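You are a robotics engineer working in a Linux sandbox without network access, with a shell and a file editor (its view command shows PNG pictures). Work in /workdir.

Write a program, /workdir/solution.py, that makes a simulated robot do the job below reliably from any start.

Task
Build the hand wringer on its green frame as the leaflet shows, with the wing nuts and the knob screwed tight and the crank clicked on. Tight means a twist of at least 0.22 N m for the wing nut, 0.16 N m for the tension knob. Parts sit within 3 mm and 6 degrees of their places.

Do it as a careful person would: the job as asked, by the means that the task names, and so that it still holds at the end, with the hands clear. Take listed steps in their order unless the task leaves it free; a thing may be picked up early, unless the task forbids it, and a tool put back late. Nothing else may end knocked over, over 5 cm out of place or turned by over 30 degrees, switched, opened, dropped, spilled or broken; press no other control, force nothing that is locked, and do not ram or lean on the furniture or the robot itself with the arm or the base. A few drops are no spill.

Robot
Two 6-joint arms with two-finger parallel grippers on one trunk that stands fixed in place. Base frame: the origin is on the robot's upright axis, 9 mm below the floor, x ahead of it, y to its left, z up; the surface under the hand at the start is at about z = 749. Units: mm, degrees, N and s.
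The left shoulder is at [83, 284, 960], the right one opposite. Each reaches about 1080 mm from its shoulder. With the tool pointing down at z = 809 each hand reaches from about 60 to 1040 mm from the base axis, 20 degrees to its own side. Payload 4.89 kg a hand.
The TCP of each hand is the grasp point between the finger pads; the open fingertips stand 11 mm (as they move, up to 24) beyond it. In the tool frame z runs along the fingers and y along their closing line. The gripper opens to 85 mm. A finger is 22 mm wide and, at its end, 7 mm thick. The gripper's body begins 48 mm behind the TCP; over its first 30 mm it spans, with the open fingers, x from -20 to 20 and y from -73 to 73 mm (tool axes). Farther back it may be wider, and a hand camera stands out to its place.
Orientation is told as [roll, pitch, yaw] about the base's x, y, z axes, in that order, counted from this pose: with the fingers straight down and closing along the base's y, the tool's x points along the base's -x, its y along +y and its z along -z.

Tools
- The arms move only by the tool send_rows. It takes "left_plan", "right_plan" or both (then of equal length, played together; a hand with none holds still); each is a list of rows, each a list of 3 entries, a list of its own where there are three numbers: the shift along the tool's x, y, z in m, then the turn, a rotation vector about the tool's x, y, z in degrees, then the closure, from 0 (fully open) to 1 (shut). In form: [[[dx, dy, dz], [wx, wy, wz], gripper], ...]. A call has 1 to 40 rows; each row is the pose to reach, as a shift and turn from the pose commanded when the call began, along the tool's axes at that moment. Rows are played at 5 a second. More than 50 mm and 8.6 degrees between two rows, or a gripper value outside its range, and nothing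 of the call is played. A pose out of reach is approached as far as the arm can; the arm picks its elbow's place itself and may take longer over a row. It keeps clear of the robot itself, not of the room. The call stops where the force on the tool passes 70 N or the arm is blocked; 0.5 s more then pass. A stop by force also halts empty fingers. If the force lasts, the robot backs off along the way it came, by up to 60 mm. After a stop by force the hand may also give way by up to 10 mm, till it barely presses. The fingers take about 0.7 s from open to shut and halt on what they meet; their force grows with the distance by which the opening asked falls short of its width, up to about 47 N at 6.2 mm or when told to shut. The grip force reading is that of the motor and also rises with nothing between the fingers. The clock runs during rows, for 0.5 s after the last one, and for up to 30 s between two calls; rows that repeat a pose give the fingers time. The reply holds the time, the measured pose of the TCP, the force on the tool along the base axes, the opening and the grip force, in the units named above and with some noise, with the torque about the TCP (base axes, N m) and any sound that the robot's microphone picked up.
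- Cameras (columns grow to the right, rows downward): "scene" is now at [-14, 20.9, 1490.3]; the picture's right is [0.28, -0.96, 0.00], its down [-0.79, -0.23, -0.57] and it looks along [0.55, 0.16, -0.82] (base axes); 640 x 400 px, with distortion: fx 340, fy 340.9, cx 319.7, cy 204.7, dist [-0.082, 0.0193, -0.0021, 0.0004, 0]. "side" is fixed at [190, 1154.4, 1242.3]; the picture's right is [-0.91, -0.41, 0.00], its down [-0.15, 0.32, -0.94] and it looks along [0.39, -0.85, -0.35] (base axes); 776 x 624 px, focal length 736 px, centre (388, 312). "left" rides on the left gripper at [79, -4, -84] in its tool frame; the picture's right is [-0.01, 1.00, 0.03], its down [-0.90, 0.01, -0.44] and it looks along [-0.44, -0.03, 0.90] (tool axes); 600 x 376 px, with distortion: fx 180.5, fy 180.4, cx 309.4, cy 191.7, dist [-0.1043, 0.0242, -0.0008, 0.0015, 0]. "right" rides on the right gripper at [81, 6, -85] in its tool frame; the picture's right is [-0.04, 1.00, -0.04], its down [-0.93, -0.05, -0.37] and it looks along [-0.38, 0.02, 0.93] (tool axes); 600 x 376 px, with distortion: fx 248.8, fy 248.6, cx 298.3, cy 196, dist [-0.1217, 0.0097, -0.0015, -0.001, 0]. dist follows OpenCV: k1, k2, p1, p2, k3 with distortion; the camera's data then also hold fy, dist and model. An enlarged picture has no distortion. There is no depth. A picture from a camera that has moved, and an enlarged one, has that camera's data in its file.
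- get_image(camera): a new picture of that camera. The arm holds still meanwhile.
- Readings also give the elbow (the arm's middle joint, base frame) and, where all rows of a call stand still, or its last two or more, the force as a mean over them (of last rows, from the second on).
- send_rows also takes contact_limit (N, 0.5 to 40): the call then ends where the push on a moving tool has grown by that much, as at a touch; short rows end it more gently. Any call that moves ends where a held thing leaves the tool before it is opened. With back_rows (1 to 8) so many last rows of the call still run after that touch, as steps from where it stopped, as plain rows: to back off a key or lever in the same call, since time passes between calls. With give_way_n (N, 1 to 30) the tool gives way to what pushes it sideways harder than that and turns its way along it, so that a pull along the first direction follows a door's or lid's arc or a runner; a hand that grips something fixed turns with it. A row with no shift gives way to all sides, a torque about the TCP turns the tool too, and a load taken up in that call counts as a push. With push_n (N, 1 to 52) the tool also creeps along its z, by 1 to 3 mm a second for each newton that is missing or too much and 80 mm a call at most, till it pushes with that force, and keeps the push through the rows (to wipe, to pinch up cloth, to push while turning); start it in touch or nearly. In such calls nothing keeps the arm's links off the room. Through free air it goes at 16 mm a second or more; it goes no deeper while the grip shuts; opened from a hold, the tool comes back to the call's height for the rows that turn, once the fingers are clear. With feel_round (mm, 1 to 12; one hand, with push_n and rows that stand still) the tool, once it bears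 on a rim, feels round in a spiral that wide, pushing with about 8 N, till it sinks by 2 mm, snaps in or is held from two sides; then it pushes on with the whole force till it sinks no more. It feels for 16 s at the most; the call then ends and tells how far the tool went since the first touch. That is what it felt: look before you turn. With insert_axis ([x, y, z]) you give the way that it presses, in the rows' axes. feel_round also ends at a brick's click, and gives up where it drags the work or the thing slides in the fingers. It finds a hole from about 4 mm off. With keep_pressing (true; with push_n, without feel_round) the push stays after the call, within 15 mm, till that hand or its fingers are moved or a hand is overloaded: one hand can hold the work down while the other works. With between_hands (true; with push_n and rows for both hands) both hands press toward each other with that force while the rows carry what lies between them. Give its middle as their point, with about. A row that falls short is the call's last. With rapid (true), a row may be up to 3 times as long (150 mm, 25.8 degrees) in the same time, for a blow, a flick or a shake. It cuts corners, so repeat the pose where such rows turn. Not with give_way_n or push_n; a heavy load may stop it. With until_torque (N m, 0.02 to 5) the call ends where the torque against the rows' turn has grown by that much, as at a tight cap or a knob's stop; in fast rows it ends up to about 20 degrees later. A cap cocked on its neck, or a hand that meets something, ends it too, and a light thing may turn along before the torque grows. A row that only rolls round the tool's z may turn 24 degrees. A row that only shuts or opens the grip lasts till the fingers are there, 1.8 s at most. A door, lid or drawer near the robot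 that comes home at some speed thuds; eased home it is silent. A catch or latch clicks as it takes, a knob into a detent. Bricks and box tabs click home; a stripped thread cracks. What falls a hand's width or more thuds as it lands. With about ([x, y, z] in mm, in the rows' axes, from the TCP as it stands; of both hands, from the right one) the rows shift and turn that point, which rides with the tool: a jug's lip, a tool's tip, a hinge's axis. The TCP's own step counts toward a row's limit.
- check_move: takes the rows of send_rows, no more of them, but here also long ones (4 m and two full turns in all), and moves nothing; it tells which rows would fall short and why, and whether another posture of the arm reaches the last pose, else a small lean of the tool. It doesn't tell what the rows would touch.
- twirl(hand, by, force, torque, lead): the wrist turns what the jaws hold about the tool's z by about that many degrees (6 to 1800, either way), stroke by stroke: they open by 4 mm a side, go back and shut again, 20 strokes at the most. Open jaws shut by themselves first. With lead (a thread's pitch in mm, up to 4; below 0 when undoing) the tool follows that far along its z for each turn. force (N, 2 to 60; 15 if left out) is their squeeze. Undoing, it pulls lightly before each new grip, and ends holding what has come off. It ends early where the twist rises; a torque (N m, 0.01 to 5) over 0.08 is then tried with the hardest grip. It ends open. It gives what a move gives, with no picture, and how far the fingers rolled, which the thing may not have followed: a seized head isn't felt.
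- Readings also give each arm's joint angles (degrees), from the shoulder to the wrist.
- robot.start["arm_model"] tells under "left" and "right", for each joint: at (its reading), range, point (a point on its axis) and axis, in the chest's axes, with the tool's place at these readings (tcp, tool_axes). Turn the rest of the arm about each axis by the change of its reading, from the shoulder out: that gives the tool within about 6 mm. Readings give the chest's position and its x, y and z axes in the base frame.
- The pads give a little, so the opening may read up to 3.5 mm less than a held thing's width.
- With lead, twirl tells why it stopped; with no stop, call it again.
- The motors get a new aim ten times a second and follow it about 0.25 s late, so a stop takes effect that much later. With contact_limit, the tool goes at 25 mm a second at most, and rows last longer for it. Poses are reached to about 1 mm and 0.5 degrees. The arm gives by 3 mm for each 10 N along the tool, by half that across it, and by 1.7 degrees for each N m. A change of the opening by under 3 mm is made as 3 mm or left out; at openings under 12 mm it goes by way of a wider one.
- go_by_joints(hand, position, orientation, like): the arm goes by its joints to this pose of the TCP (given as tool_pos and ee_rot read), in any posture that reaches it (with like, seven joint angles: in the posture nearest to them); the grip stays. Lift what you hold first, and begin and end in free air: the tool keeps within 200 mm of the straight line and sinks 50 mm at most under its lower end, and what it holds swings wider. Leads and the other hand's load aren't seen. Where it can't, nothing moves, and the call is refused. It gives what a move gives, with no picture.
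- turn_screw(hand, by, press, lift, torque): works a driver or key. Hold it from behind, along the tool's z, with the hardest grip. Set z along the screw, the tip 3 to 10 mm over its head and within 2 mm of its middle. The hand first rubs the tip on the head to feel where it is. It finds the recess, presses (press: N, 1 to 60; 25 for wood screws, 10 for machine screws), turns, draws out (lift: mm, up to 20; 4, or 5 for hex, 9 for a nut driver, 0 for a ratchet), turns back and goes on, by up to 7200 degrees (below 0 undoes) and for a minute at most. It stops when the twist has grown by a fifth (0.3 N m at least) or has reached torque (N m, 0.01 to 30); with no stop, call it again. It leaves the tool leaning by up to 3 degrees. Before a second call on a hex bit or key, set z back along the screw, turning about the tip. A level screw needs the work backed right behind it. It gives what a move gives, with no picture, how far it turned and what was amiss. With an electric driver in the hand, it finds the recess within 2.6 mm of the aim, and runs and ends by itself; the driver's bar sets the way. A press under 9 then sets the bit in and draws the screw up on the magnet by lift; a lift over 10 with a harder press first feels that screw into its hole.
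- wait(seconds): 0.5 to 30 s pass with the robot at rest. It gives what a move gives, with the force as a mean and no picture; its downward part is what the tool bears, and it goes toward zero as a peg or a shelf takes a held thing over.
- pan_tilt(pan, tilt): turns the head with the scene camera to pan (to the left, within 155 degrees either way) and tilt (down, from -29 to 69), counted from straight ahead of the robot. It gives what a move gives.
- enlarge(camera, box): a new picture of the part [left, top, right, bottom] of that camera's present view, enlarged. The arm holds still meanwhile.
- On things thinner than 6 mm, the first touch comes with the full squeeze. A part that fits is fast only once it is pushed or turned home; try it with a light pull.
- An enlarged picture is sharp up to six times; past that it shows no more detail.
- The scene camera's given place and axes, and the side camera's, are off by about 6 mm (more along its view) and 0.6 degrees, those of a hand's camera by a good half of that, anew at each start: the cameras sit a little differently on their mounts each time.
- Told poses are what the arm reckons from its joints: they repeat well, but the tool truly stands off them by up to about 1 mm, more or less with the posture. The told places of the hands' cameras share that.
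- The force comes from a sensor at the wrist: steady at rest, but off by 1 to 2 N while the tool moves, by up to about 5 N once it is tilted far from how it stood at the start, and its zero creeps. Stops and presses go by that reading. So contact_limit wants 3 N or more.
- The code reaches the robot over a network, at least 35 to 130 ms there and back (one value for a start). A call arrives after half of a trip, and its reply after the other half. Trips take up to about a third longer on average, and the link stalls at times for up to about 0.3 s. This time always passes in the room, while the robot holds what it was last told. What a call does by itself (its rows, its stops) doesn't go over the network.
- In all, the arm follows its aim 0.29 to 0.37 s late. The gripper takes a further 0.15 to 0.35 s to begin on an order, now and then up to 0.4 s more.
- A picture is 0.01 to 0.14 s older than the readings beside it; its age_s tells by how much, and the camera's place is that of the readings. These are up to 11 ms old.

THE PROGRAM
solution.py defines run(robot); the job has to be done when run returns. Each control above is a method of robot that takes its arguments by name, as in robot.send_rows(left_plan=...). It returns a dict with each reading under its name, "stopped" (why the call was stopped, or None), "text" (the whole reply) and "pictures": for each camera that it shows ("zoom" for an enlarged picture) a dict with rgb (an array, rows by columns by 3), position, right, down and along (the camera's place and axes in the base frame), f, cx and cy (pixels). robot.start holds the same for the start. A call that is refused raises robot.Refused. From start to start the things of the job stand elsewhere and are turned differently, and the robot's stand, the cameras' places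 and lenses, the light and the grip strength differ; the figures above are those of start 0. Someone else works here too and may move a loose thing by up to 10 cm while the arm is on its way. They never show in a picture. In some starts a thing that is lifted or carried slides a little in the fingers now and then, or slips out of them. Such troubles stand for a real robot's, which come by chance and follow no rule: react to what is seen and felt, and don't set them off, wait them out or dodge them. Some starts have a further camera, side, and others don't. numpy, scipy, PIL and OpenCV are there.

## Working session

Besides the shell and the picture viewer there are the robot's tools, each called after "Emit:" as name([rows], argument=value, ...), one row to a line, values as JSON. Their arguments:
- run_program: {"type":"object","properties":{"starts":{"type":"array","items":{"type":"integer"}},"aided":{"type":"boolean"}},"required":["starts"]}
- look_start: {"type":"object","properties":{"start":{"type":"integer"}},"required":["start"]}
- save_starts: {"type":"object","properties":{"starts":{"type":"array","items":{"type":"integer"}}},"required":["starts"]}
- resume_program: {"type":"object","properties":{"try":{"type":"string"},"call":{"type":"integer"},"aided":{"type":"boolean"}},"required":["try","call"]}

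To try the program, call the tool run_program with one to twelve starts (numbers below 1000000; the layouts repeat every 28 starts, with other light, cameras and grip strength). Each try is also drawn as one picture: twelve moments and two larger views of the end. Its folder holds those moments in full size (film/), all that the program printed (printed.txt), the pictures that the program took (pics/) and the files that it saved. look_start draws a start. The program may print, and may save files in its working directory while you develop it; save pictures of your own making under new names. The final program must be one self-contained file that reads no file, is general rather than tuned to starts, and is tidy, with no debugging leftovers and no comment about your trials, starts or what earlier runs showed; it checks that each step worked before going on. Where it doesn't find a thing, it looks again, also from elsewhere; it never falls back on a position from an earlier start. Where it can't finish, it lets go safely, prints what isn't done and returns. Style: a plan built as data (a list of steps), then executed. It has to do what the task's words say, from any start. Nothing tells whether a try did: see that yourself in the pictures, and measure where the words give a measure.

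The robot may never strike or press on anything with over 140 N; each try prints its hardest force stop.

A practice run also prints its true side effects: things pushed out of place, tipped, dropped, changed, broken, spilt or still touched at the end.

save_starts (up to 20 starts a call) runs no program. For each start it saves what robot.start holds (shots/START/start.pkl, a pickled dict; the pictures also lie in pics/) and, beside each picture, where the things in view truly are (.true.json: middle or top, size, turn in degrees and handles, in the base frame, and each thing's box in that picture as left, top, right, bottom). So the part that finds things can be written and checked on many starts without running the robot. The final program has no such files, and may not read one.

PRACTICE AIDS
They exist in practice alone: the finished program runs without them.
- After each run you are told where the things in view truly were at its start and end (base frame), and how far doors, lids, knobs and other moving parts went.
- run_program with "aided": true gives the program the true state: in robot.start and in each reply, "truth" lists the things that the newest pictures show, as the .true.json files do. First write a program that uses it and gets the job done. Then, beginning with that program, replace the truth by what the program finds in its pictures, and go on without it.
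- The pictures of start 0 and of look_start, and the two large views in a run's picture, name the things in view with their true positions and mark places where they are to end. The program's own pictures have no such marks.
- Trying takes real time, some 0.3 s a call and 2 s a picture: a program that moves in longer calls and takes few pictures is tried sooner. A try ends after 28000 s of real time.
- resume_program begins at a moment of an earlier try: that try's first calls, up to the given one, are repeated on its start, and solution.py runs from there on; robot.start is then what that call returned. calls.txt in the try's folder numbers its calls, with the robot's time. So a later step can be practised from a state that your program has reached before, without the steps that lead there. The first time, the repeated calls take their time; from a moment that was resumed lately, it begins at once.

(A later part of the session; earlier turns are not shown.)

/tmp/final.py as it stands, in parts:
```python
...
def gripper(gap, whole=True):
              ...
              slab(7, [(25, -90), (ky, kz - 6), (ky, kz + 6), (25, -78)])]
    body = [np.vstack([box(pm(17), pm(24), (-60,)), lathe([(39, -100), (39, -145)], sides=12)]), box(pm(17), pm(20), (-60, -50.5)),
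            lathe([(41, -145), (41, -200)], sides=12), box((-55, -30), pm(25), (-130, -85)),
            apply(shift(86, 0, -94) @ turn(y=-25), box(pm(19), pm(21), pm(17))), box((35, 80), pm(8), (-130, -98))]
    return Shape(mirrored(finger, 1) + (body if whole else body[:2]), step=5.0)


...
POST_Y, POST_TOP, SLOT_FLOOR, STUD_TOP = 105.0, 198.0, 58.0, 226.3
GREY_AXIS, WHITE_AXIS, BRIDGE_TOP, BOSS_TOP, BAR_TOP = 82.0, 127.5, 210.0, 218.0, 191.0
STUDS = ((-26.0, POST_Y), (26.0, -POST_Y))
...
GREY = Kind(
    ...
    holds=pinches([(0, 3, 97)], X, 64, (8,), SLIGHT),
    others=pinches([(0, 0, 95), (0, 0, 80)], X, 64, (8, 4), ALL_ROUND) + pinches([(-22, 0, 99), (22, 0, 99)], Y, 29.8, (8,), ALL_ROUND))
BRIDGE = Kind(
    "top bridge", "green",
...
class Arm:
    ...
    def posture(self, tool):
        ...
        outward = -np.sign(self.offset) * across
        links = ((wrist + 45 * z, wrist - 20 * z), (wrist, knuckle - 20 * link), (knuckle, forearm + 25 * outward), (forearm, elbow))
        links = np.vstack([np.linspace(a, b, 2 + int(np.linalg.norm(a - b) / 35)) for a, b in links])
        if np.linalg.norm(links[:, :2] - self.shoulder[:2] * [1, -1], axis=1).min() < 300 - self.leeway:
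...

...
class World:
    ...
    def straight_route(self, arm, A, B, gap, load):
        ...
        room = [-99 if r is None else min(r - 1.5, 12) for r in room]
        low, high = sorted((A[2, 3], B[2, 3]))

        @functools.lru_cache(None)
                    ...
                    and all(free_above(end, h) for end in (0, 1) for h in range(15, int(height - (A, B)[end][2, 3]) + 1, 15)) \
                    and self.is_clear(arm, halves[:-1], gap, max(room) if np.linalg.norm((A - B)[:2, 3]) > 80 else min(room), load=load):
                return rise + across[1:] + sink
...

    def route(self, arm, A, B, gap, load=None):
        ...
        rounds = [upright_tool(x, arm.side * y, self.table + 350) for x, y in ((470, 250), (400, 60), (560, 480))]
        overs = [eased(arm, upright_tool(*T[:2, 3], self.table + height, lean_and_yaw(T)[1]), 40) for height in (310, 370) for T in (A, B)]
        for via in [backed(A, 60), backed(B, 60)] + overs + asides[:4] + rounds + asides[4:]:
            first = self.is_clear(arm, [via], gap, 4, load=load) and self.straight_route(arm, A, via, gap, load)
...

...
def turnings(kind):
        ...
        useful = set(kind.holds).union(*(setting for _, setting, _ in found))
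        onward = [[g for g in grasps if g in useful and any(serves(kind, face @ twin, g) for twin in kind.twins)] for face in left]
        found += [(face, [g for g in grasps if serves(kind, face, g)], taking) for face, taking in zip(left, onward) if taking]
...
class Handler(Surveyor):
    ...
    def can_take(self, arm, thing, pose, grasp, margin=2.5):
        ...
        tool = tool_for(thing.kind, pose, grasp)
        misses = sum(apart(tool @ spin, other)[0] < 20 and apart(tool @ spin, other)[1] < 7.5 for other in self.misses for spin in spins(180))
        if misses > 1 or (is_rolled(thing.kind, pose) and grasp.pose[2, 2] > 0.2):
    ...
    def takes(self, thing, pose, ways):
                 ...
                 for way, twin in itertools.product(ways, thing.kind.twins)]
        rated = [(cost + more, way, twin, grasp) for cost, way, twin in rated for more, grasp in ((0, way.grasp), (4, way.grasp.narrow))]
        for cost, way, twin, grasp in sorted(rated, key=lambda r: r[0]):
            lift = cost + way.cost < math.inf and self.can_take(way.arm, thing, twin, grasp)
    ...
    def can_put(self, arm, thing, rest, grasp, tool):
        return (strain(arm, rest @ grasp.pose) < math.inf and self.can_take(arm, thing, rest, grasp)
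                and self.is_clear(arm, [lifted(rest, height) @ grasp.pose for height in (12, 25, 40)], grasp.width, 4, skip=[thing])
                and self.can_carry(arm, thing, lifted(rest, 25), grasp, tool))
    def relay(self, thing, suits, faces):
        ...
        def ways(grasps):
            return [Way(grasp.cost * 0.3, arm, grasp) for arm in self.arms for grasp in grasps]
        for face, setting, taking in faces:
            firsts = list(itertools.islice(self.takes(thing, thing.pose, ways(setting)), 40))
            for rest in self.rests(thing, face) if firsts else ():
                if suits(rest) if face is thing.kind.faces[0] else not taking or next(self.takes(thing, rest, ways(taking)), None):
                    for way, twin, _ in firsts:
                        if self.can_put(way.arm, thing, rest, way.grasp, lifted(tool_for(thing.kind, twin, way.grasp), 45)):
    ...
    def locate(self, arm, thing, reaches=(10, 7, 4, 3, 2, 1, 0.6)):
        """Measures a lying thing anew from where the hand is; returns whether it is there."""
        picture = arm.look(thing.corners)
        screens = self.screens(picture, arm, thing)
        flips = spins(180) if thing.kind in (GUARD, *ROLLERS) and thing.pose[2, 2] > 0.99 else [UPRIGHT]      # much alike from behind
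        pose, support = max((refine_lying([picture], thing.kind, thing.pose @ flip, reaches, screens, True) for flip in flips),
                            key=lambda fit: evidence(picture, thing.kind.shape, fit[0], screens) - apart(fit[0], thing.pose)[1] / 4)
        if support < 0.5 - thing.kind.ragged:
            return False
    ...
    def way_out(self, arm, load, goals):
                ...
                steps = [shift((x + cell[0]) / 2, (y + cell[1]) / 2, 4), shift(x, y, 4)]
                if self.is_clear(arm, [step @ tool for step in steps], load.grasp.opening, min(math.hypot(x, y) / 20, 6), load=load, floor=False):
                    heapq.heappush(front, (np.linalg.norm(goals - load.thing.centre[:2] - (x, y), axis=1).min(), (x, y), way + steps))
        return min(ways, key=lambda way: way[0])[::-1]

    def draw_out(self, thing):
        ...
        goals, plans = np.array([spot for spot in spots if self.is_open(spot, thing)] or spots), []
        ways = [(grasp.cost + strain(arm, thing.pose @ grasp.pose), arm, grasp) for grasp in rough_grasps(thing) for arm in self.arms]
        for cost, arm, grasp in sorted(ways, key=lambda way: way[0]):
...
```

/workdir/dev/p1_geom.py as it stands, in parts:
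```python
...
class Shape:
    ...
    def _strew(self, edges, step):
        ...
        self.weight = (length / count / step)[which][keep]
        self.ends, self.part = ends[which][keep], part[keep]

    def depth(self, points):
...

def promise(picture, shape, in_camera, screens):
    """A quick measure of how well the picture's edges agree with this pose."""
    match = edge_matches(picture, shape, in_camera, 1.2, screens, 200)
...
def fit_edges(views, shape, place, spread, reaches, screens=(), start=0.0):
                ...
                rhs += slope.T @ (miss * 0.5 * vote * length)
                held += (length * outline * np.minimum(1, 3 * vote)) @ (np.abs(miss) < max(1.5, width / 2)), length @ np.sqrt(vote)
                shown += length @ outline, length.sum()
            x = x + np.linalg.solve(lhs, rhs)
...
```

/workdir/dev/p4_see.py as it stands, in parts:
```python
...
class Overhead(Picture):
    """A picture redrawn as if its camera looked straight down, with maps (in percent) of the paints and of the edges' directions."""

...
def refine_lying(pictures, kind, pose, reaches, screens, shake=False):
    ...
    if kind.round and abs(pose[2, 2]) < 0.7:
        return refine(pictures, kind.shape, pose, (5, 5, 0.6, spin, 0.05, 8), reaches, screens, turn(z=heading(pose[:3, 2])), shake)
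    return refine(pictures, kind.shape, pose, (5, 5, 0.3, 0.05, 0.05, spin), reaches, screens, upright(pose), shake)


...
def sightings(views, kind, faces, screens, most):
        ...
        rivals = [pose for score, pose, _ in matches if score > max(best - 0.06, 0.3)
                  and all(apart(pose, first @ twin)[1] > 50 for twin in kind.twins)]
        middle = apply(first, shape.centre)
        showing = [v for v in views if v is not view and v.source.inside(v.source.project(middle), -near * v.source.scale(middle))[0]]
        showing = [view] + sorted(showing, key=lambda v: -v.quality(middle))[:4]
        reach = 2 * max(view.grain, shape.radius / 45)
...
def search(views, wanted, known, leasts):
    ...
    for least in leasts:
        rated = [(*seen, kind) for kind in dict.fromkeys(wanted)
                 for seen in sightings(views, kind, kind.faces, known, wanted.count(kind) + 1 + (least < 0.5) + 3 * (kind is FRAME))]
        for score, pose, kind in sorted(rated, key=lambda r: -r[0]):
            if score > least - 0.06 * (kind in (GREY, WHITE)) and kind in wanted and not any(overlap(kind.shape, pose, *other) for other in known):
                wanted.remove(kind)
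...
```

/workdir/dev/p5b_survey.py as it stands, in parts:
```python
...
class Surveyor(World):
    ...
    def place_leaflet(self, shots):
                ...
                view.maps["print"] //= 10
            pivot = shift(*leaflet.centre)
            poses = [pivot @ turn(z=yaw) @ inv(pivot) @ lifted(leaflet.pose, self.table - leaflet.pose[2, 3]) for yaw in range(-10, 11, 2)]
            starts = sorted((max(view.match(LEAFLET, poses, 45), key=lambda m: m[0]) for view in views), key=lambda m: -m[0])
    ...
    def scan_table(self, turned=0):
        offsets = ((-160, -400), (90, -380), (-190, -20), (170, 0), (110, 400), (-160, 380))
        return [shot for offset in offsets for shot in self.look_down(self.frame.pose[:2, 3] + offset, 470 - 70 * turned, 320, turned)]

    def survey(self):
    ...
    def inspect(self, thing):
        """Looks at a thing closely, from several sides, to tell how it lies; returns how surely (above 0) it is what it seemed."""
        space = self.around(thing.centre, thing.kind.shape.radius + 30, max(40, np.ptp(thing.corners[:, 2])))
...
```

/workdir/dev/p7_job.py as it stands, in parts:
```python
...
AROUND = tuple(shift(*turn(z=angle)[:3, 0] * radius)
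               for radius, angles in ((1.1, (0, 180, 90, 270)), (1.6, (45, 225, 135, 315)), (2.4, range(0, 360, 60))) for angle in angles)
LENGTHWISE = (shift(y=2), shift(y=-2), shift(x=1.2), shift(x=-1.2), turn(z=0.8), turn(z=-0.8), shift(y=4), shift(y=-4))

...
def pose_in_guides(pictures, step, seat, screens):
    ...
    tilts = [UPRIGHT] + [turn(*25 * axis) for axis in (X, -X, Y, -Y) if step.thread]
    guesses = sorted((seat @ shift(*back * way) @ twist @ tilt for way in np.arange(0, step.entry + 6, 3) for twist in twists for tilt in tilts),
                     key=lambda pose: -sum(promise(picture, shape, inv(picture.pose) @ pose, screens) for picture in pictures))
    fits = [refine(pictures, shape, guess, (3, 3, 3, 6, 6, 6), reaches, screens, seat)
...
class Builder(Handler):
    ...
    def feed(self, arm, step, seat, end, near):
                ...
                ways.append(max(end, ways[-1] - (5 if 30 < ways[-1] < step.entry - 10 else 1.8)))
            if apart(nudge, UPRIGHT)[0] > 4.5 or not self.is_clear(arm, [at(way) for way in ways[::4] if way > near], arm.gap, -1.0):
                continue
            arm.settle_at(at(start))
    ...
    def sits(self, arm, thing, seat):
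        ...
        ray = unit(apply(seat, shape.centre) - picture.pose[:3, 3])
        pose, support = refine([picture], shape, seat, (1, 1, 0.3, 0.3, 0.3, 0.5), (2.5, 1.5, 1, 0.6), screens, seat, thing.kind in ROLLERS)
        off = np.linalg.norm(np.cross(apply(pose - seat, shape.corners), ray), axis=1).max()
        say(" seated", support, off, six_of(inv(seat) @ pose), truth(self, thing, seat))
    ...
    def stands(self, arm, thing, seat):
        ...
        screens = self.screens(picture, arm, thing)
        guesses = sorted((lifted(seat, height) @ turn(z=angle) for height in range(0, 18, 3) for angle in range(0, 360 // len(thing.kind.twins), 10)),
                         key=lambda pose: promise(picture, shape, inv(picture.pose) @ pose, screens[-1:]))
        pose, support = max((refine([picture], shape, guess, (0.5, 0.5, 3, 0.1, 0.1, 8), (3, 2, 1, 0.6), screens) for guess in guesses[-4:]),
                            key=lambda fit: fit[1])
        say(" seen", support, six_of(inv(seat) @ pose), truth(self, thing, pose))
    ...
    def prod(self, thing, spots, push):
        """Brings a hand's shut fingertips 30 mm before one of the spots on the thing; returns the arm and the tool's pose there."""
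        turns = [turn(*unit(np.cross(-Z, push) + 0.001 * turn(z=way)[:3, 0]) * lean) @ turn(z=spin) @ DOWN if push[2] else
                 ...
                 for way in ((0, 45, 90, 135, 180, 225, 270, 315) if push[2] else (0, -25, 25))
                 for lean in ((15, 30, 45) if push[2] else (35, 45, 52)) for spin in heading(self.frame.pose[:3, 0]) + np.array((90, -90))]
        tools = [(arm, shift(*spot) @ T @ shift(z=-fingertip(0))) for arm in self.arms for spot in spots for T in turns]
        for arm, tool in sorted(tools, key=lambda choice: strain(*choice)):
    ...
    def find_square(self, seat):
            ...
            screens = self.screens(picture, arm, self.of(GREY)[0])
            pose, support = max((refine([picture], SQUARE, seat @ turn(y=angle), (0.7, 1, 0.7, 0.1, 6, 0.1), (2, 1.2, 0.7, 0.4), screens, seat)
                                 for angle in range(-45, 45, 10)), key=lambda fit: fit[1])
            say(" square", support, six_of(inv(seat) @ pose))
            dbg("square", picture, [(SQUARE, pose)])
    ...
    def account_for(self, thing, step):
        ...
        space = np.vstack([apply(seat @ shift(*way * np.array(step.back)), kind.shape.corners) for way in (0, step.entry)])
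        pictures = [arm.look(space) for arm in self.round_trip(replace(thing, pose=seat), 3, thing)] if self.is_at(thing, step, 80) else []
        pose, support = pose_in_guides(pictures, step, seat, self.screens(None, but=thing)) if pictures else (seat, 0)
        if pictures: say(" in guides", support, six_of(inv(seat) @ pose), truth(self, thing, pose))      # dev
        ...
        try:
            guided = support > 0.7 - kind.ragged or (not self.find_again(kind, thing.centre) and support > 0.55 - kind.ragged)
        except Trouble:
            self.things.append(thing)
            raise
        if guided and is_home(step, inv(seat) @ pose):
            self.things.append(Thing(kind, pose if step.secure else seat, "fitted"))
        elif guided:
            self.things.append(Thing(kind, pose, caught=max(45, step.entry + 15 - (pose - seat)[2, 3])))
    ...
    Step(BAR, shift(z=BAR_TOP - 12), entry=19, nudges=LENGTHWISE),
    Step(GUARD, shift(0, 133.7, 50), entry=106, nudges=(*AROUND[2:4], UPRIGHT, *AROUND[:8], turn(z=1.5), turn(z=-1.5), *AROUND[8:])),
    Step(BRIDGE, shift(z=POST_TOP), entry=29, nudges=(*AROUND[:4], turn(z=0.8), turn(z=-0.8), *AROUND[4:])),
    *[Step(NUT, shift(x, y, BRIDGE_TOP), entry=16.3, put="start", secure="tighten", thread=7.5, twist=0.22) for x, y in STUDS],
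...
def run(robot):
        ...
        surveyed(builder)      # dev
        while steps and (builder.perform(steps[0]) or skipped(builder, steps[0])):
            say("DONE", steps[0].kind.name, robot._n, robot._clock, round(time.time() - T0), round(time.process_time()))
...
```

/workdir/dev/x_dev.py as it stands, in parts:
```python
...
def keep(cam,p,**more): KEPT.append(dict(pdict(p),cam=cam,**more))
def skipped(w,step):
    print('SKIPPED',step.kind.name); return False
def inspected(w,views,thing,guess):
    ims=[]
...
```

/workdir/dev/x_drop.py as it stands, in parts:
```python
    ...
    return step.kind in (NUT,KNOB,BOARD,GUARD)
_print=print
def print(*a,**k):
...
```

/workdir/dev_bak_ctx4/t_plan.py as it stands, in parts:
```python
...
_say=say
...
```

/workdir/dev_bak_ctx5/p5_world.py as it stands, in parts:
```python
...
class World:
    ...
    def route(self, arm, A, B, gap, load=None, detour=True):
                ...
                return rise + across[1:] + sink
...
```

```bash
cd /workdir/dev && cat > /tmp/e.py <<'EOF'
from sub import *
sub('p1_geom.py','''        self.ends, self.part = ends[which][keep], part[keep]
''','')
sub('p2_parts.py','GREY_AXIS, WHITE_AXIS, BRIDGE_TOP, BOSS_TOP, BAR_TOP = 82.0, 127.5, 210.0, 218.0, 191.0','GREY_AXIS, WHITE_AXIS, BAR_TOP, BRIDGE_TOP = 82.0, 127.5, 191.0, 210.0')
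sub('p1_geom.py','''                held += (length * outline * np.minimum(1, 3 * vote)) @ (np.abs(miss) < max(1.5, width / 2)), length @ np.sqrt(vote)
''','''                met = np.abs(miss) < max(1.5, width / 2)
                held += (length * outline * np.minimum(1, 3 * vote)) @ met, length @ np.sqrt(vote)
''')
sub('p2_parts.py','''sides=12)]), box(pm(17), pm(20), (-60, -50.5)),
            lathe(''','''sides=12)]),
            box(pm(17), pm(20), (-60, -50.5)),
            lathe(''')
sub('p2_parts.py','''64, (8, 4), ALL_ROUND) + pinches([(-22''','''64, (8, 4), ALL_ROUND)
    + pinches([(-22''')
sub('p3_robot.py','''(wrist, knuckle - 20 * link), (knuckle,''','''(wrist, knuckle - 20 * link),
                 (knuckle,''')
sub('p4_see.py','''"""A picture redrawn as if its camera looked straight down, with maps (in percent) of the paints and of the edges' directions."""''','''"""A picture redrawn as if its camera looked straight down, with maps (in percent) of paints and edge directions."""''')
sub('p4_see.py','''        return refine(pictures, kind.shape, pose, (5, 5, 0.6, spin, 0.05, 8), reaches, screens, turn(z=heading(pose[:3, 2])), shake)
    return refine(pictures, kind.shape, pose, (5, 5, 0.3, 0.05, 0.05, spin), reaches, screens, upright(pose), shake)
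''','''        spread, axes = (5, 5, 0.6, spin, 0.05, 8), turn(z=heading(pose[:3, 2]))
    else:
        spread, axes = (5, 5, 0.3, 0.05, 0.05, spin), upright(pose)
    return refine(pictures, kind.shape, pose, spread, reaches, screens, axes, shake)
''')
sub('p4_see.py','''        showing = [v for v in views if v is not view and v.source''','''        showing = [v for v in views
                   if v is not view and v.source''')
sub('p4_see.py','''        rated = [(*seen, kind) for kind in dict.fromkeys(wanted)
                 for seen in sightings(views, kind, kind.faces, known, wanted.count(kind) + 1 + (least < 0.5) + 3 * (kind is FRAME))]
''','''        tries = {kind: wanted.count(kind) + 1 + (least < 0.5) + 3 * (kind is FRAME) for kind in wanted}
        rated = [(*seen, kind) for kind, most in tries.items() for seen in sightings(views, kind, kind.faces, known, most)]
''')
sub('p4_see.py','''(kind in (GREY, WHITE)) and kind in wanted and not any(''','''(kind in ROLLERS) and kind in wanted \\
                    and not any(''')
sub('p5_world.py','''        low, high = sorted((A[2, 3], B[2, 3]))
''','''        margin = max(room) if np.linalg.norm((A - B)[:2, 3]) > 80 else min(room)
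        low, high = sorted((A[2, 3], B[2, 3]))
''')
sub('p5_world.py','gap, max(room) if np.linalg.norm((A - B)[:2, 3]) > 80 else min(room), load=load)','gap, margin, load=load)')
sub('p5_world.py','''lean_and_yaw(T)[1]), 40) for height''','''lean_and_yaw(T)[1]), 40)
                 for height''')
sub('p5b_survey.py','''            pivot = shift(*leaflet.centre)
            poses = [pivot @ turn(z=yaw) @ inv(pivot) @ lifted(leaflet.pose, self.table - leaflet.pose[2, 3]) for''','''            pivot, standing = shift(*leaflet.centre), lifted(leaflet.pose, self.table - leaflet.pose[2, 3])
            poses = [pivot @ turn(z=yaw) @ inv(pivot) @ standing for''')
sub('p5b_survey.py','''for offset in offsets for shot in''','''for offset in offsets
                for shot in''')
sub('p5b_survey.py','''"""Looks at a thing closely, from several sides, to tell how it lies; returns how surely (above 0) it is what it seemed."""''','''"""Looks at a thing from several sides to tell how it lies; returns how surely (above 0) it is what it seemed."""''')
sub('p6_hand.py','''for twin in kind.twins)] for face in left]''','''for twin in kind.twins)]
                  for face in left]''')
sub('p6_hand.py','''        misses = sum(apart(tool @ spin, other)[0] < 20 and apart(tool @ spin, other)[1] < 7.5 for other in self.misses for spin in spins(180))''','''        misses = sum(np.less(apart(tool @ spin, other), (20, 7.5)).all() for other in self.misses for spin in spins(180))''')
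sub('p6_hand.py','''for cost, way, twin in rated for more''','''for cost, way, twin in rated
                 for more''')
sub('p6_hand.py','''[lifted(rest, height) @ grasp.pose for height in (12, 25, 40)]''','''[lifted(rest, up) @ grasp.pose for up in (12, 25, 40)]''')
sub('p6_hand.py','''                if suits(rest) if face is thing.kind.faces[0] else not taking or next(self.takes(thing, rest, ways(taking)), None):
''','''                if (suits(rest) if face is thing.kind.faces[0]
                        else not taking or next(self.takes(thing, rest, ways(taking)), None)):
''')
sub('p6_hand.py','''        flips = spins(180) if thing.kind in (GUARD, *ROLLERS) and thing.pose[2, 2] > 0.99 else [UPRIGHT]      # much alike from behind
        pose, support = max((refine_lying([picture], thing.kind, thing.pose @ flip, reaches, screens, True) for flip in flips),
                            key=lambda fit: evidence(picture, thing.kind.shape, fit[0], screens) - apart(fit[0], thing.pose)[1] / 4)
''','''        alike_from_behind = kind in (GUARD, *ROLLERS) and thing.pose[2, 2] > 0.99
        flips = spins(180) if alike_from_behind else [UPRIGHT]
        pose, support = max((refine_lying([picture], kind, thing.pose @ flip, reaches, screens, True) for flip in flips),
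                            key=lambda fit: evidence(picture, kind.shape, fit[0], screens) - apart(fit[0], thing.pose)[1] / 4)
''')
sub('p6_hand.py','''        picture = arm.look(thing.corners)
''','''        kind, picture = thing.kind, arm.look(thing.corners)
''')
sub('p6_hand.py','if support < 0.5 - thing.kind.ragged:','if support < 0.5 - kind.ragged:')
sub('p6_hand.py','''                if self.is_clear(arm, [step @ tool for step in steps], load.grasp.opening, min(math.hypot(x, y) / 20, 6), load=load, floor=False):
                    heapq.heappush(front, (np.linalg.norm(goals - load.thing.centre[:2] - (x, y), axis=1).min(), (x, y), way + steps))
''','''                margin = min(math.hypot(x, y) / 20, 6)
                if self.is_clear(arm, [step @ tool for step in steps], load.grasp.opening, margin, load=load, floor=False):
                    left = np.linalg.norm(goals - load.thing.centre[:2] - (x, y), axis=1).min()
                    heapq.heappush(front, (left, (x, y), way + steps))
''')
sub('p6_hand.py','''arm, grasp) for grasp in rough_grasps''','''arm, grasp)
                for grasp in rough_grasps''')
sub('p7_job.py','''range(0, 360, 60))) for angle in angles)''','''range(0, 360, 60)))
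               for angle in angles)''')
sub('p7_job.py','''@ twist @ tilt for way in''','''@ twist @ tilt
                      for way in''')
sub('p7_job.py','''            if apart(nudge, UPRIGHT)[0] > 4.5 or not self.is_clear(arm, [at(way) for way in ways[::4] if way > near], arm.gap, -1.0):
''','''            tools = [at(way) for way in ways[::4] if way > near]
            if apart(nudge, UPRIGHT)[0] > 4.5 or not self.is_clear(arm, tools, arm.gap, -1.0):
''')
sub('p7_job.py','''(2.5, 1.5, 1, 0.6), screens, seat, thing.kind in ROLLERS)''','''(2.5, 1.5, 1, 0.6), screens, seat,
                               shake=thing.kind in ROLLERS)''')
sub('p7_job.py','''@ turn(z=angle) for height in range(0, 18, 3)''','''@ turn(z=angle)
                          for height in range(0, 18, 3)''')
sub('p7_job.py','''screens) for guess in guesses[-4:]),
                            key=lambda fit: fit[1])''','''screens)
                             for guess in guesses[-4:]), key=lambda fit: fit[1])''')
sub('p7_job.py','''"""Brings a hand's shut fingertips 30 mm before one of the spots on the thing; returns the arm and the tool's pose there."""''','''"""Brings a hand's shut fingertips 30 mm before one of the spots; returns the arm and the tool's pose at the spot."""''')
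sub('p7_job.py','''else (35, 45, 52)) for spin in''','''else (35, 45, 52))
                 for spin in''')
sub('p7_job.py','''            if strain(arm, tool) < math.inf and self.is_clear(arm, [tool], 0, 3, skip=[thing]) \\
                    and self.is_clear(arm, [shift(*push * -way) @ backed(tool, back) for way, back in ((18, 0), (30, 0), (30, 25), (30, 50))], 0, 2):
''','''            approach = [shift(*push * -way) @ backed(tool, back) for way, back in ((18, 0), (30, 0), (30, 25), (30, 50))]
            if strain(arm, tool) < math.inf and self.is_clear(arm, [tool], 0, 3, skip=[thing]) \\
                    and self.is_clear(arm, approach, 0, 2):
''')
sub('p7_job.py','''            pose, support = max((refine([picture], SQUARE, seat @ turn(y=angle), (0.7, 1, 0.7, 0.1, 6, 0.1), (2, 1.2, 0.7, 0.4), screens, seat)
                                 for angle in range(-45, 45, 10)), key=lambda fit: fit[1])
''','''            fits = [refine([picture], SQUARE, seat @ turn(y=angle), (0.7, 1, 0.7, 0.1, 6, 0.1), (2, 1.2, 0.7, 0.4), screens, seat)
                    for angle in range(-45, 45, 10)]
            pose, support = max(fits, key=lambda fit: fit[1])
''')
sub('p7_job.py','''        pictures = [arm.look(space) for arm in self.round_trip(replace(thing, pose=seat), 3, thing)] if self.is_at(thing, step, 80) else []
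''','''        stops = self.round_trip(replace(thing, pose=seat), 3, thing) if self.is_at(thing, step, 80) else ()
        pictures = [arm.look(space) for arm in stops]
''')
sub('p7_job.py','''entry=106, nudges=(*AROUND[2:4]''','''entry=106,
         nudges=(*AROUND[2:4]''')
sub('p7_job.py','while steps and (builder.perform(steps[0]) or skipped(builder, steps[0])):','while steps and builder.perform(steps[0]):')
sub('p7_job.py','guided = support >','in_guides = support >')
sub('p7_job.py','if guided and is_home','if in_guides and is_home')
sub('p7_job.py','elif guided:','elif in_guides:')
sub('p7_job.py','''or (not self.find_again(kind, thing.centre) and support > 0.55 - kind.ragged)''','''\\
                or (not self.find_again(kind, thing.centre) and support > 0.55 - kind.ragged)''')
sub('x_dev.py','''def skipped(w,step):
    print('SKIPPED',step.kind.name); return False
''','')
sub('x_drop.py','_print=print','''_perform=Builder.perform
Builder.perform=lambda w,step:_perform(w,step) or skipped(w,step)
_print=print''')
EOF
PYTHONPATH=. python3 /tmp/e.py; python3 strip.py /tmp/final.py; awk 'length>130' /tmp/final.py | wc -l; cat t_stock.py | cut -c1-400; (python3 t_smoke.py ../runs/031_start204 | tail -5 | cut -c1-250) & python3 t_plan.py ../runs/037_start23[01]/state_cal.pkl | cut -c1-400; wait
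```

```text
unknown set()
unused set() set()
2363 lines; over 140: []
0
import sys; RS=sys.argv[1:]; sys.argv=['x']
exec(open('lib.py').read()); exec(open('fake.py').read())
for R in RS:
    d=pickle.load(open(R+'/sweep.pkl','rb')); w=Builder(FakeRobot(0))
    w.things=[Thing(KA[n],p,s) for n,p,s in d['things'] if n in ('frame','leaflet')]; w.frame=w.of(FRAME)[0]
    w.take_stock([(pic(p),w.arms[0]) for p in d['pics'] if p['cam']!='scene'])
    off=[(t.kind.name,round(e)) for t in w.things for e in [min(np.linalg.norm(t.centre-apply(p,t.kind.shape.centre)) for n,p,s in d['things'] if n==t.kind.name)] if e>3]
    say(R[-3:],[k.name for k in w.missing()],off,[round(float(t.score),2) for t in w.of(PAN)+w.of(SPRING)],[round(float(t.score),2) for t in w.of(DARK)])
[]
 sightings wing nut [(np.float64(0.67), [445.0, 346.0]), (np.float64(0.14), [778.0, 618.0]), (np.float64(0.14), [778.0, 618.0]), (np.float64(0.14), [779.0, 618.0]), (np.float64(0.12), [661.0, 541.0])]
  best pose [(48, np.float64(0.86), np.float64(0.63), [0.3, 1.0, -0.0]), (54, np.float64(0.81), np.float64(0.65), [-0.0, 1.0, -0.0]), (54, np.float64(0.81), np.float64(0.65), [-0.0, 1.0, -0.0]), (59, np.float64(0.86), np.float64(0.65), [-0.2, 1.0, 0.
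 inspect wing nut 0.86 0.65 [445.83 345.76 757.2 ] [-0.19  0.98  0.  ] 
True [444.93 345.77 757.58]
037_start230 [] drip:l0 pale:l4@20 pale:l2@74 grey:l1 white:l1 dark:l0@14 dark:r0@12 coil:l1 coil:r0 press:r0 gear:l0 top:l0 wing:l4 Tl0 wing:r4 Tl0 tensi:r2 Tl0 feed:l0/22 feed:l0/22 crank:r0 | 37 2113
037_start231 [] drip:l0 pale:l5@16 (Rr) (Rr) pale:r0@74 cpu9 grey:l1 white:l1 dark:l0@14 dark:l0@12 coil:l0 coil:l1 press:l0 gear:l0 top:r2 wing:l4 Tl0 (DRAWl35,4.6,28) (Rl[0.  0.6 0.8]) wing:l0 Tl0 cpu18 tensi:r2 Tl0 feed:l0/22 feed:l2/22 crank:r0 | 55 2300
```

```bash
cd /workdir/dev && python3 strip.py && cp ../solution.py ../final_v1.py && grep -n "print(\|open(\|truth\|# dev" ../solution.py; tail -42 ../solution.py
```

```text
unknown set()
unused set() set()
2363 lines; over 140: []
1836:    def is_open(self, spot, thing):
1860:        goals, plans = np.array([spot for spot in spots if self.is_open(spot, thing)] or spots), []
2320:                print("Fitting the %s: %s." % (step.kind.name, trouble))
2331:                    print("Clearing the %s hand: %s." % (arm.name, trouble))
2360:        print("Looking round: %s." % trouble)
2362:    print("Not fitted: %s." % ", ".join(step.kind.name for step in steps) if steps else "The wringer is built.")
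                troubles.append(trouble)
        return False

    def finish(self):
        """Sets down what is still held, and takes both hands away."""
        for action in (self.free_hand, self.leave_load, lambda arm: self.go(arm, None)):
            for arm in self.arms:
                try:
                    action(arm)
                except Exception as trouble:
                    print("Clearing the %s hand: %s." % (arm.name, trouble))


ENDS = (POST_Y, -POST_Y)
PLAN = [
    Step(PAN, shift(z=8), entry=76, nudges=LENGTHWISE),
    *[Step(PALE, shift(0, y, SLOT_FLOOR), entry=140, slide=74) for y in ENDS],
    Step(GREY, shift(z=GREY_AXIS), entry=126, nudges=LENGTHWISE),
    Step(WHITE, shift(z=WHITE_AXIS), entry=80.5, nudges=(turn(y=7), *LENGTHWISE, turn(y=-7))),
    *[Step(DARK, shift(0, y, 128.3), entry=70, slide=24) for y in ENDS],
    *[Step(SPRING, shift(0, y, 151), entry=47) for y in ENDS],
    Step(BAR, shift(z=BAR_TOP - 12), entry=19, nudges=LENGTHWISE),
    Step(GUARD, shift(0, 133.7, 50), entry=106,
         nudges=(*AROUND[2:4], UPRIGHT, *AROUND[:8], turn(z=1.5), turn(z=-1.5), *AROUND[8:])),
    Step(BRIDGE, shift(z=POST_TOP), entry=29, nudges=(*AROUND[:4], turn(z=0.8), turn(z=-0.8), *AROUND[4:])),
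    *[Step(NUT, shift(x, y, BRIDGE_TOP), entry=16.3, put="start", secure="tighten", thread=7.5, twist=0.22) for x, y in STUDS],
    Step(KNOB, shift(z=BAR_TOP), entry=27, put="start", secure="tighten", thread=6, twist=0.16),
    *[Step(BOARD, turn(z=side) @ shift(60, 0, 80), entry=11.3, put="hook_on") for side in (180, 0)],
    Step(CRANK, shift(0, -120.5, GREY_AXIS), entry=18.5, put="slide_on", secure="press_on", back=(0, -1, 0),
         nudges=(*(turn(x=90) @ nudge @ turn(x=-90) for nudge in AROUND), turn(y=5), turn(y=-5)))]


def run(robot):
    builder, steps = Builder(robot), list(PLAN)
    try:
        builder.survey()
        while steps and builder.perform(steps[0]):
            steps.pop(0)
    except Exception as trouble:
        print("Looking round: %s." % trouble)
    builder.finish()
    print("Not fitted: %s." % ", ".join(step.kind.name for step in steps) if steps else "The wringer is built.")
```

Emit:
run_program(starts=[265,266,267,268,269,270,271,272])

```text
start 265: the program ran to its end; ended at 1314 s after 595 calls; force stops 0; side effects: none; picture: runs/042_start265/film.png
truly, at the start (base frame, mm): drip pan middle [428.0, 300.0, 745.0], turned -81.0 degrees; pale bearing block middle [612.0, 77.0, 745.0], turned 177.0 degrees; dark bearing block middle [274.0, 592.0, 751.0], turned 155.0 degrees; coil spring middle [343.0, 13.0, 748.0], turned -123.0 degrees; feed board middle [565.0, -16.0, 740.0], turned -3.0 degrees; pale bearing block middle [415.0, 141.0, 745.0], turned -18.0 degrees; dark bearing block middle [349.0, 614.0, 751.0], turned -2.0 degrees; coil spring middle [299.0, 144.0, 748.0], turned 83.0 degrees; feed board middle [562.0, -99.0, 740.0], turned 6.0 degrees; grey roller middle [528.0, 669.0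, 765.0], turned 96.0 degrees; white roller middle [507.0, 748.0, 765.0], turned 95.0 degrees; pressure bar middle [527.0, 596.0, 740.0], turned 0.0 degrees; top bridge middle [316.0, 330.0, 744.0], turned -90.0 degrees; gear guard middle [585.0, 494.0, 788.0], turned 169.0 degrees; wing nut middle [479.0, -203.0, 743.0], turned 79.0 degrees; wing nut middle [630.0, 148.0, 743.0], turned 65.0 degrees
truly, at the end (base frame, mm): drip pan middle [532.0, 328.0, 753.0], turned 96.0 degrees; pale bearing block middle [519.0, 433.0, 803.0], turned -84.0 degrees; dark bearing block middle [542.0, 224.0, 879.0], turned 96.0 degrees; coil spring middle [542.0, 223.0, 899.0], turned -71.0 degrees; feed board middle [591.0, 334.0, 820.0], turned -84.0 degrees; pale bearing block middle [542.0, 224.0, 803.0], turned 96.0 degrees; dark bearing block middle [519.0, 433.0, 879.0], turned -84.0 degrees; coil spring middle [519.0, 432.0, 899.0], turned 104.0 degrees; feed board middle [472.0, 322.0, 820.0], turned 96.0 degrees; grey roller middle [532.0, 327.0, 816.0], turned 6.0 degrees; white roller middle [530.0, 336.0, 861.0], turned 6.0 degrees; pressure bar middle [531.0, 328.0, 919.0], turned -84.0 degrees; top bridge middle [532.0, 328.0, 942.0], turned 96.0 degrees; gear guard middle [516.0, 460.0, 838.0], turned -84.0 degrees; wing nut middle [494.0, 430.0, 955.0], turned -179.0 degrees; wing nut middle [568.0, 226.0, 955.0], turned 90.0 degrees
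The wringer is built.

start 266: the program ran to its end; ended at 1381 s after 661 calls; force stops 0; side effects: none; picture: runs/042_start266/film.png
truly, at the start (base frame, mm): drip pan middle [690.0, 285.0, 752.0], turned -98.0 degrees; pale bearing block middle [661.0, 49.0, 753.0], turned 32.0 degrees; dark bearing block middle [580.0, -16.0, 758.0], turned 12.0 degrees; coil spring middle [658.0, -31.0, 755.0], turned 147.0 degrees; feed board middle [802.0, -60.0, 747.0], turned -22.0 degrees; pale bearing block middle [726.0, 409.0, 753.0], turned -35.0 degrees; dark bearing block middle [665.0, 119.0, 758.0], turned 148.0 degrees; coil spring middle [590.0, 57.0, 755.0], turned -122.0 degrees; feed board middle [787.0, -146.0, 747.0], turned -9.0 degrees; grey roller middle [711.0, 613.0, 772.0], turned 83.0 degrees; white roller middle [711.0, 693.0, 772.0], turned 83.0 degrees; pressure bar middle [843.0, 465.0, 747.0], turned -2.0 degrees; top bridge middle [556.0, 276.0, 751.0], turned -96.0 degrees; gear guard middle [600.0, 446.0, 795.0], turned -3.0 degrees; wing nut middle [650.0, 489.0, 750.0], turned 17.0 degrees; wing nut middle [571.0, -207.0, 750.0], turned 77.0 degrees
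truly, at the end (base frame, mm): drip pan middle [781.0, 268.0, 760.0], turned -95.0 degrees; pale bearing block middle [789.0, 373.0, 811.0], turned 86.0 degrees; dark bearing block middle [789.0, 373.0, 886.0], turned 86.0 degrees; coil spring middle [774.0, 164.0, 906.0], turned 157.0 degrees; feed board middle [842.0, 264.0, 827.0], turned -94.0 degrees; pale bearing block middle [773.0, 164.0, 811.0], turned -94.0 degrees; dark bearing block middle [773.0, 164.0, 886.0], turned 86.0 degrees; coil spring middle [788.0, 373.0, 906.0], turned -96.0 degrees; feed board middle [721.0, 273.0, 827.0], turned 86.0 degrees; grey roller middle [782.0, 266.0, 823.0], turned -4.0 degrees; white roller middle [782.0, 276.0, 869.0], turned -4.0 degrees; pressure bar middle [781.0, 269.0, 926.0], turned 85.0 degrees; top bridge middle [782.0, 269.0, 949.0], turned -94.0 degrees; gear guard middle [791.0, 400.0, 845.0], turned -94.0 degrees; wing nut middle [799.0, 161.0, 962.0], turned -79.0 degrees; wing nut middle [763.0, 375.0, 962.0], turned -68.0 degrees
Fitting the feed board: the feed board has slid too far in the fingers.
The wringer is built.

start 267: the program ran to its end; ended at 1286 s after 593 calls; force stops 0; side effects: none; picture: runs/042_start267/film.png
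truly, at the start (base frame, mm): drip pan middle [525.0, 44.0, 751.0], turned -85.0 degrees; pale bearing block middle [493.0, 224.0, 751.0], turned -43.0 degrees; dark bearing block middle [415.0, -29.0, 757.0], turned 135.0 degrees; coil spring middle [552.0, 173.0, 754.0], turned 3.0 degrees; feed board middle [692.0, -105.0, 746.0], turned -91.0 degrees; pale bearing block middle [475.0, -192.0, 751.0], turned -52.0 degrees; dark bearing block middle [523.0, -272.0, 757.0], turned -23.0 degrees; coil spring middle [465.0, -346.0, 754.0], turned -3.0 degrees; feed board middle [750.0, 344.0, 746.0], turned 175.0 degrees; grey roller middle [604.0, 513.0, 771.0], turned 62.0 degrees; white roller middle [633.0, 588.0, 771.0], turned 62.0 degrees; pressure bar middle [605.0, -369.0, 746.0], turned -163.0 degrees; top bridge middle [410.0, 138.0, 750.0], turned -89.0 degrees; gear guard middle [468.0, 308.0, 794.0], turned -139.0 degrees; wing nut middle [424.0, -131.0, 749.0], turned -2.0 degrees; wing nut middle [554.0, 277.0, 749.0], turned -106.0 degrees
truly, at the end (base frame, mm): drip pan middle [645.0, 124.0, 759.0], turned 85.0 degrees; pale bearing block middle [654.0, 229.0, 809.0], turned 85.0 degrees; dark bearing block middle [654.0, 229.0, 885.0], turned 85.0 degrees; coil spring middle [654.0, 230.0, 905.0], turned -33.0 degrees; feed board middle [705.0, 117.0, 826.0], turned -95.0 degrees; pale bearing block middle [635.0, 20.0, 809.0], turned -95.0 degrees; dark bearing block middle [634.0, 20.0, 885.0], turned -95.0 degrees; coil spring middle [635.0, 20.0, 905.0], turned -5.0 degrees; feed board middle [584.0, 129.0, 826.0], turned 85.0 degrees; grey roller middle [645.0, 122.0, 822.0], turned -5.0 degrees; white roller middle [646.0, 132.0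, 867.0], turned -5.0 degrees; pressure bar middle [645.0, 123.0, 925.0], turned -95.0 degrees; top bridge middle [644.0, 124.0, 948.0], turned -95.0 degrees; gear guard middle [657.0, 256.0, 844.0], turned -95.0 degrees; wing nut middle [661.0, 17.0, 961.0], turned 139.0 degrees; wing nut middle [628.0, 231.0, 961.0], turned -69.0 degrees
Fitting the drip pan: the drip pan slipped from the fingers.
The wringer is built.

start 268: the program ran to its end; ended at 1519 s after 690 calls; force stops 0; side effects: none; picture: runs/042_start268/film.png
truly, at the start (base frame, mm): drip pan middle [378.0, 194.0, 744.0], turned -85.0 degrees; pale bearing block middle [419.0, 35.0, 745.0], turned 5.0 degrees; dark bearing block middle [227.0, 467.0, 750.0], turned 92.0 degrees; coil spring middle [276.0, -124.0, 747.0], turned -35.0 degrees; feed board middle [531.0, -154.0, 739.0], turned 17.0 degrees; pale bearing block middle [399.0, -19.0, 745.0], turned -170.0 degrees; dark bearing block middle [469.0, 362.0, 750.0], turned 13.0 degrees; coil spring middle [299.0, -76.0, 747.0], turned -68.0 degrees; feed board middle [499.0, -271.0, 739.0], turned 4.0 degrees; grey roller middle [521.0, 466.0, 764.0], turned 103.0 degrees; white roller middle [493.0, 542.0, 764.0], turned 103.0 degrees; pressure bar middle [312.0, 700.0, 739.0], turned 179.0 degrees; top bridge middle [292.0, 107.0, 743.0], turned -90.0 degrees; gear guard middle [251.0, 336.0, 787.0], turned -31.0 degrees; wing nut middle [576.0, 32.0, 742.0], turned 90.0 degrees; wing nut middle [461.0, -341.0, 742.0], turned 118.0 degrees
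truly, at the end (base frame, mm): drip pan middle [504.0, 183.0, 752.0], turned 95.0 degrees; pale bearing block middle [494.0, 289.0, 803.0], turned 95.0 degrees; dark bearing block middle [514.0, 79.0, 878.0], turned 95.0 degrees; coil spring middle [513.0, 79.0, 898.0], turned -74.0 degrees; feed board middle [564.0, 189.0, 819.0], turned 95.0 degrees; pale bearing block middle [513.0, 79.0, 803.0], turned -85.0 degrees; dark bearing block middle [495.0, 289.0, 878.0], turned 95.0 degrees; coil spring middle [495.0, 289.0, 898.0], turned 0.0 degrees; feed board middle [443.0, 178.0, 819.0], turned 95.0 degrees; grey roller middle [505.0, 182.0, 815.0], turned 5.0 degrees; white roller middle [504.0, 191.0, 861.0], turned 5.0 degrees; pressure bar middle [505.0, 184.0, 918.0], turned 95.0 degrees; top bridge middle [504.0, 183.0, 941.0], turned -85.0 degrees; gear guard middle [492.0, 316.0, 837.0], turned -85.0 degrees; wing nut middle [539.0, 81.0, 954.0], turned 69.0 degrees; wing nut middle [469.0, 286.0, 954.0], turned 162.0 degrees
Fitting the coil spring: the coil spring does not show in its place.
The wringer is built.

start 269: the program ran to its end; ended at 1295 s after 568 calls; force stops 0; side effects: none; picture: runs/042_start269/film.png
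truly, at the start (base frame, mm): drip pan middle [462.0, 112.0, 747.0], turned -92.0 degrees; pale bearing block middle [522.0, 159.0, 747.0], turned -61.0 degrees; dark bearing block middle [609.0, -74.0, 753.0], turned -107.0 degrees; coil spring middle [533.0, 111.0, 750.0], turned -159.0 degrees; feed board middle [584.0, -284.0, 742.0], turned -14.0 degrees; pale bearing block middle [363.0, -369.0, 747.0], turned -61.0 degrees; dark bearing block middle [448.0, -120.0, 753.0], turned -106.0 degrees; coil spring middle [323.0, -170.0, 750.0], turned -35.0 degrees; feed board middle [623.0, 365.0, 742.0], turned -175.0 degrees; grey roller middle [489.0, 475.0, 767.0], turned 97.0 degrees; white roller middle [469.0, 554.0, 767.0], turned 97.0 degrees; pressure bar middle [556.0, -359.0, 742.0], turned 172.0 degrees; top bridge middle [380.0, 162.0, 746.0], turned -91.0 degrees; gear guard middle [500.0, 276.0, 790.0], turned 159.0 degrees; wing nut middle [668.0, 166.0, 745.0], turned 146.0 degrees; wing nut middle [676.0, 5.0, 745.0], turned -10.0 degrees
truly, at the end (base frame, mm): drip pan middle [590.0, 119.0, 755.0], turned 87.0 degrees; pale bearing block middle [582.0, 15.0, 805.0], turned -93.0 degrees; dark bearing block middle [595.0, 225.0, 881.0], turned -93.0 degrees; coil spring middle [583.0, 15.0, 901.0], turned -163.0 degrees; feed board middle [650.0, 116.0, 822.0], turned -93.0 degrees; pale bearing block middle [595.0, 225.0, 805.0], turned -93.0 degrees; dark bearing block middle [583.0, 15.0, 881.0], turned -93.0 degrees; coil spring middle [594.0, 225.0, 901.0], turned 0.0 degrees; feed board middle [529.0, 123.0, 822.0], turned 86.0 degrees; grey roller middle [590.0, 118.0, 817.0], turned -3.0 degrees; white roller middle [589.0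, 128.0, 863.0], turned -3.0 degrees; pressure bar middle [590.0, 119.0, 921.0], turned -93.0 degrees; top bridge middle [590.0, 120.0, 944.0], turned -93.0 degrees; gear guard middle [597.0, 252.0, 840.0], turned -93.0 degrees; wing nut middle [609.0, 13.0, 957.0], turned -95.0 degrees; wing nut middle [569.0, 226.0, 957.0], turned -127.0 degrees
The wringer is built.

start 270: the program ran to its end; ended at 374 s after 123 calls; force stops 0; side effects: none; picture: runs/042_start270/film.png
truly, at the start (base frame, mm): drip pan middle [435.0, 230.0, 749.0], turned -84.0 degrees; pale bearing block middle [456.0, -78.0, 749.0], turned -62.0 degrees; dark bearing block middle [340.0, 44.0, 755.0], turned 95.0 degrees; coil spring middle [351.0, 444.0, 752.0], turned -160.0 degrees; feed board middle [609.0, -119.0, 744.0], turned -3.0 degrees; pale bearing block middle [364.0, -45.0, 749.0], turned 21.0 degrees; dark bearing block middle [707.0, 6.0, 755.0], turned -138.0 degrees; coil spring middle [490.0, 92.0, 752.0], turned 122.0 degrees; feed board middle [617.0, -244.0, 744.0], turned 170.0 degrees; grey roller middle [643.0, 623.0, 768.0], turned 111.0 degrees; white roller middle [605.0, 694.0, 768.0], turned 111.0 degrees; pressure bar middle [732.0, 398.0, 744.0], turned 12.0 degrees; top bridge middle [344.0, 228.0, 748.0], turned -87.0 degrees; gear guard middle [474.0, 456.0, 792.0], turned 152.0 degrees; wing nut middle [445.0, -250.0, 747.0], turned -152.0 degrees; wing nut middle [417.0, 564.0, 747.0], turned 49.0 degrees
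truly, at the end (base frame, mm): drip pan middle [435.0, 230.0, 749.0], turned -84.0 degrees; pale bearing block middle [456.0, -78.0, 749.0], turned -62.0 degrees; dark bearing block middle [340.0, 44.0, 755.0], turned 95.0 degrees; coil spring middle [351.0, 444.0, 752.0], turned -160.0 degrees; feed board middle [609.0, -119.0, 744.0], turned -3.0 degrees; pale bearing block middle [364.0, -45.0, 749.0], turned 21.0 degrees; dark bearing block middle [707.0, 6.0, 755.0], turned -138.0 degrees; coil spring middle [490.0, 92.0, 752.0], turned 122.0 degrees; feed board middle [617.0, -244.0, 744.0], turned 170.0 degrees; grey roller middle [643.0, 623.0, 768.0], turned 111.0 degrees; white roller middle [605.0, 694.0, 768.0], turned 111.0 degrees; pressure bar middle [732.0, 398.0, 744.0], turned 12.0 degrees; top bridge middle [344.0, 228.0, 748.0], turned -87.0 degrees; gear guard middle [474.0, 456.0, 792.0], turned 152.0 degrees; wing nut middle [445.0, -250.0, 747.0], turned -152.0 degrees; wing nut middle [417.0, 564.0, 747.0], turned 49.0 degrees
Fitting the drip pan: no drip pan is in sight.
Fitting the drip pan: no drip pan is in sight.
Not fitted: drip pan, pale bearing block, pale bearing block, grey roller, white roller, dark bearing block, dark bearing block, coil spring, coil spring, pressure bar, gear guard, top bridge, wing nut, wing nut, tension knob, feed board, feed board, crank.

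start 271: the program ran to its end; ended at 1134 s after 538 calls; force stops 0; side effects: none; picture: runs/042_start271/film.png
truly, at the start (base frame, mm): drip pan middle [495.0, 187.0, 757.0], turned -104.0 degrees; pale bearing block middle [542.0, 420.0, 758.0], turned -153.0 degrees; dark bearing block middle [465.0, -196.0, 763.0], turned -71.0 degrees; coil spring middle [727.0, 78.0, 760.0], turned 123.0 degrees; feed board middle [577.0, -88.0, 752.0], turned -13.0 degrees; pale bearing block middle [766.0, 376.0, 758.0], turned -94.0 degrees; dark bearing block middle [550.0, -146.0, 763.0], turned 84.0 degrees; coil spring middle [391.0, 2.0, 760.0], turned -150.0 degrees; feed board middle [595.0, -255.0, 752.0], turned -153.0 degrees; grey roller middle [685.0, 615.0, 777.0], turned 66.0 degrees; white roller middle [708.0, 693.0, 777.0], turned 66.0 degrees; pressure bar middle [590.0, 479.0, 752.0], turned -21.0 degrees; top bridge middle [413.0, 266.0, 756.0], turned -104.0 degrees; gear guard middle [429.0, 632.0, 800.0], turned -7.0 degrees; wing nut middle [430.0, 65.0, 755.0], turned -95.0 degrees; wing nut middle [713.0, 1.0, 755.0], turned -26.0 degrees
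truly, at the end (base frame, mm): drip pan middle [616.0, 249.0, 765.0], turned -94.0 degrees; pale bearing block middle [623.0, 354.0, 816.0], turned 85.0 degrees; dark bearing block middle [607.0, 145.0, 891.0], turned -95.0 degrees; coil spring middle [607.0, 144.0, 911.0], turned 89.0 degrees; feed board middle [554.0, 253.0, 832.0], turned 86.0 degrees; pale bearing block middle [606.0, 145.0, 816.0], turned -95.0 degrees; dark bearing block middle [623.0, 354.0, 891.0], turned 85.0 degrees; coil spring middle [623.0, 354.0, 911.0], turned -123.0 degrees; feed board middle [675.0, 244.0, 832.0], turned -95.0 degrees; grey roller middle [615.0, 247.0, 828.0], turned -5.0 degrees; white roller middle [616.0, 257.0, 873.0], turned -4.0 degrees; pressure bar middle [616.0, 249.0, 931.0], turned 85.0 degrees; top bridge middle [616.0, 249.0, 954.0], turned -94.0 degrees; gear guard middle [625.0, 382.0, 850.0], turned -95.0 degrees; wing nut middle [633.0, 142.0, 967.0], turned -58.0 degrees; wing nut middle [597.0, 355.0, 967.0], turned -69.0 degrees
Fitting the gear guard: the gear guard has to be taken in another way.
The wringer is built.

start 272: the program ran to its end; ended at 1312 s after 583 calls; force stops 0; side effects: none; picture: runs/042_start272/film.png
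truly, at the start (base frame, mm): drip pan middle [561.0, 247.0, 754.0], turned -84.0 degrees; pale bearing block middle [555.0, 560.0, 755.0], turned 143.0 degrees; dark bearing block middle [559.0, 54.0, 760.0], turned -2.0 degrees; coil spring middle [617.0, 92.0, 757.0], turned 22.0 degrees; feed board middle [791.0, -83.0, 749.0], turned 11.0 degrees; pale bearing block middle [804.0, 432.0, 755.0], turned 94.0 degrees; dark bearing block middle [683.0, 412.0, 760.0], turned 121.0 degrees; coil spring middle [807.0, 123.0, 757.0], turned -69.0 degrees; feed board middle [862.0, -215.0, 749.0], turned -86.0 degrees; grey roller middle [779.0, 614.0, 774.0], turned 103.0 degrees; white roller middle [751.0, 690.0, 774.0], turned 103.0 degrees; pressure bar middle [747.0, 534.0, 749.0], turned 2.0 degrees; top bridge middle [646.0, 235.0, 753.0], turned -82.0 degrees; gear guard middle [542.0, 432.0, 797.0], turned 29.0 degrees; wing nut middle [662.0, -9.0, 752.0], turned 52.0 degrees; wing nut middle [761.0, -176.0, 752.0], turned -78.0 degrees
truly, at the end (base frame, mm): drip pan middle [783.0, 265.0, 762.0], turned 95.0 degrees; pale bearing block middle [773.0, 370.0, 813.0], turned 95.0 degrees; dark bearing block middle [773.0, 370.0, 888.0], turned 95.0 degrees; coil spring middle [774.0, 370.0, 908.0], turned 11.0 degrees; feed board middle [723.0, 260.0, 829.0], turned 95.0 degrees; pale bearing block middle [792.0, 161.0, 813.0], turned 95.0 degrees; dark bearing block middle [792.0, 161.0, 888.0], turned -85.0 degrees; feed board middle [844.0, 269.0, 829.0], turned -85.0 degrees; grey roller middle [784.0, 263.0, 825.0], turned 5.0 degrees; white roller middle [783.0, 273.0, 871.0], turned 5.0 degrees; pressure bar middle [783.0, 266.0, 928.0],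 turned -85.0 degrees; top bridge middle [783.0, 264.0, 951.0], turned -85.0 degrees; gear guard middle [771.0, 397.0, 847.0], turned -85.0 degrees; wing nut middle [748.0, 367.0, 964.0], turned 159.0 degrees; wing nut middle [818.0, 162.0, 964.0], turned 41.0 degrees; tension knob middle [783.0, 264.0, 966.0], turned -148.0 degrees
The wringer is built.
```

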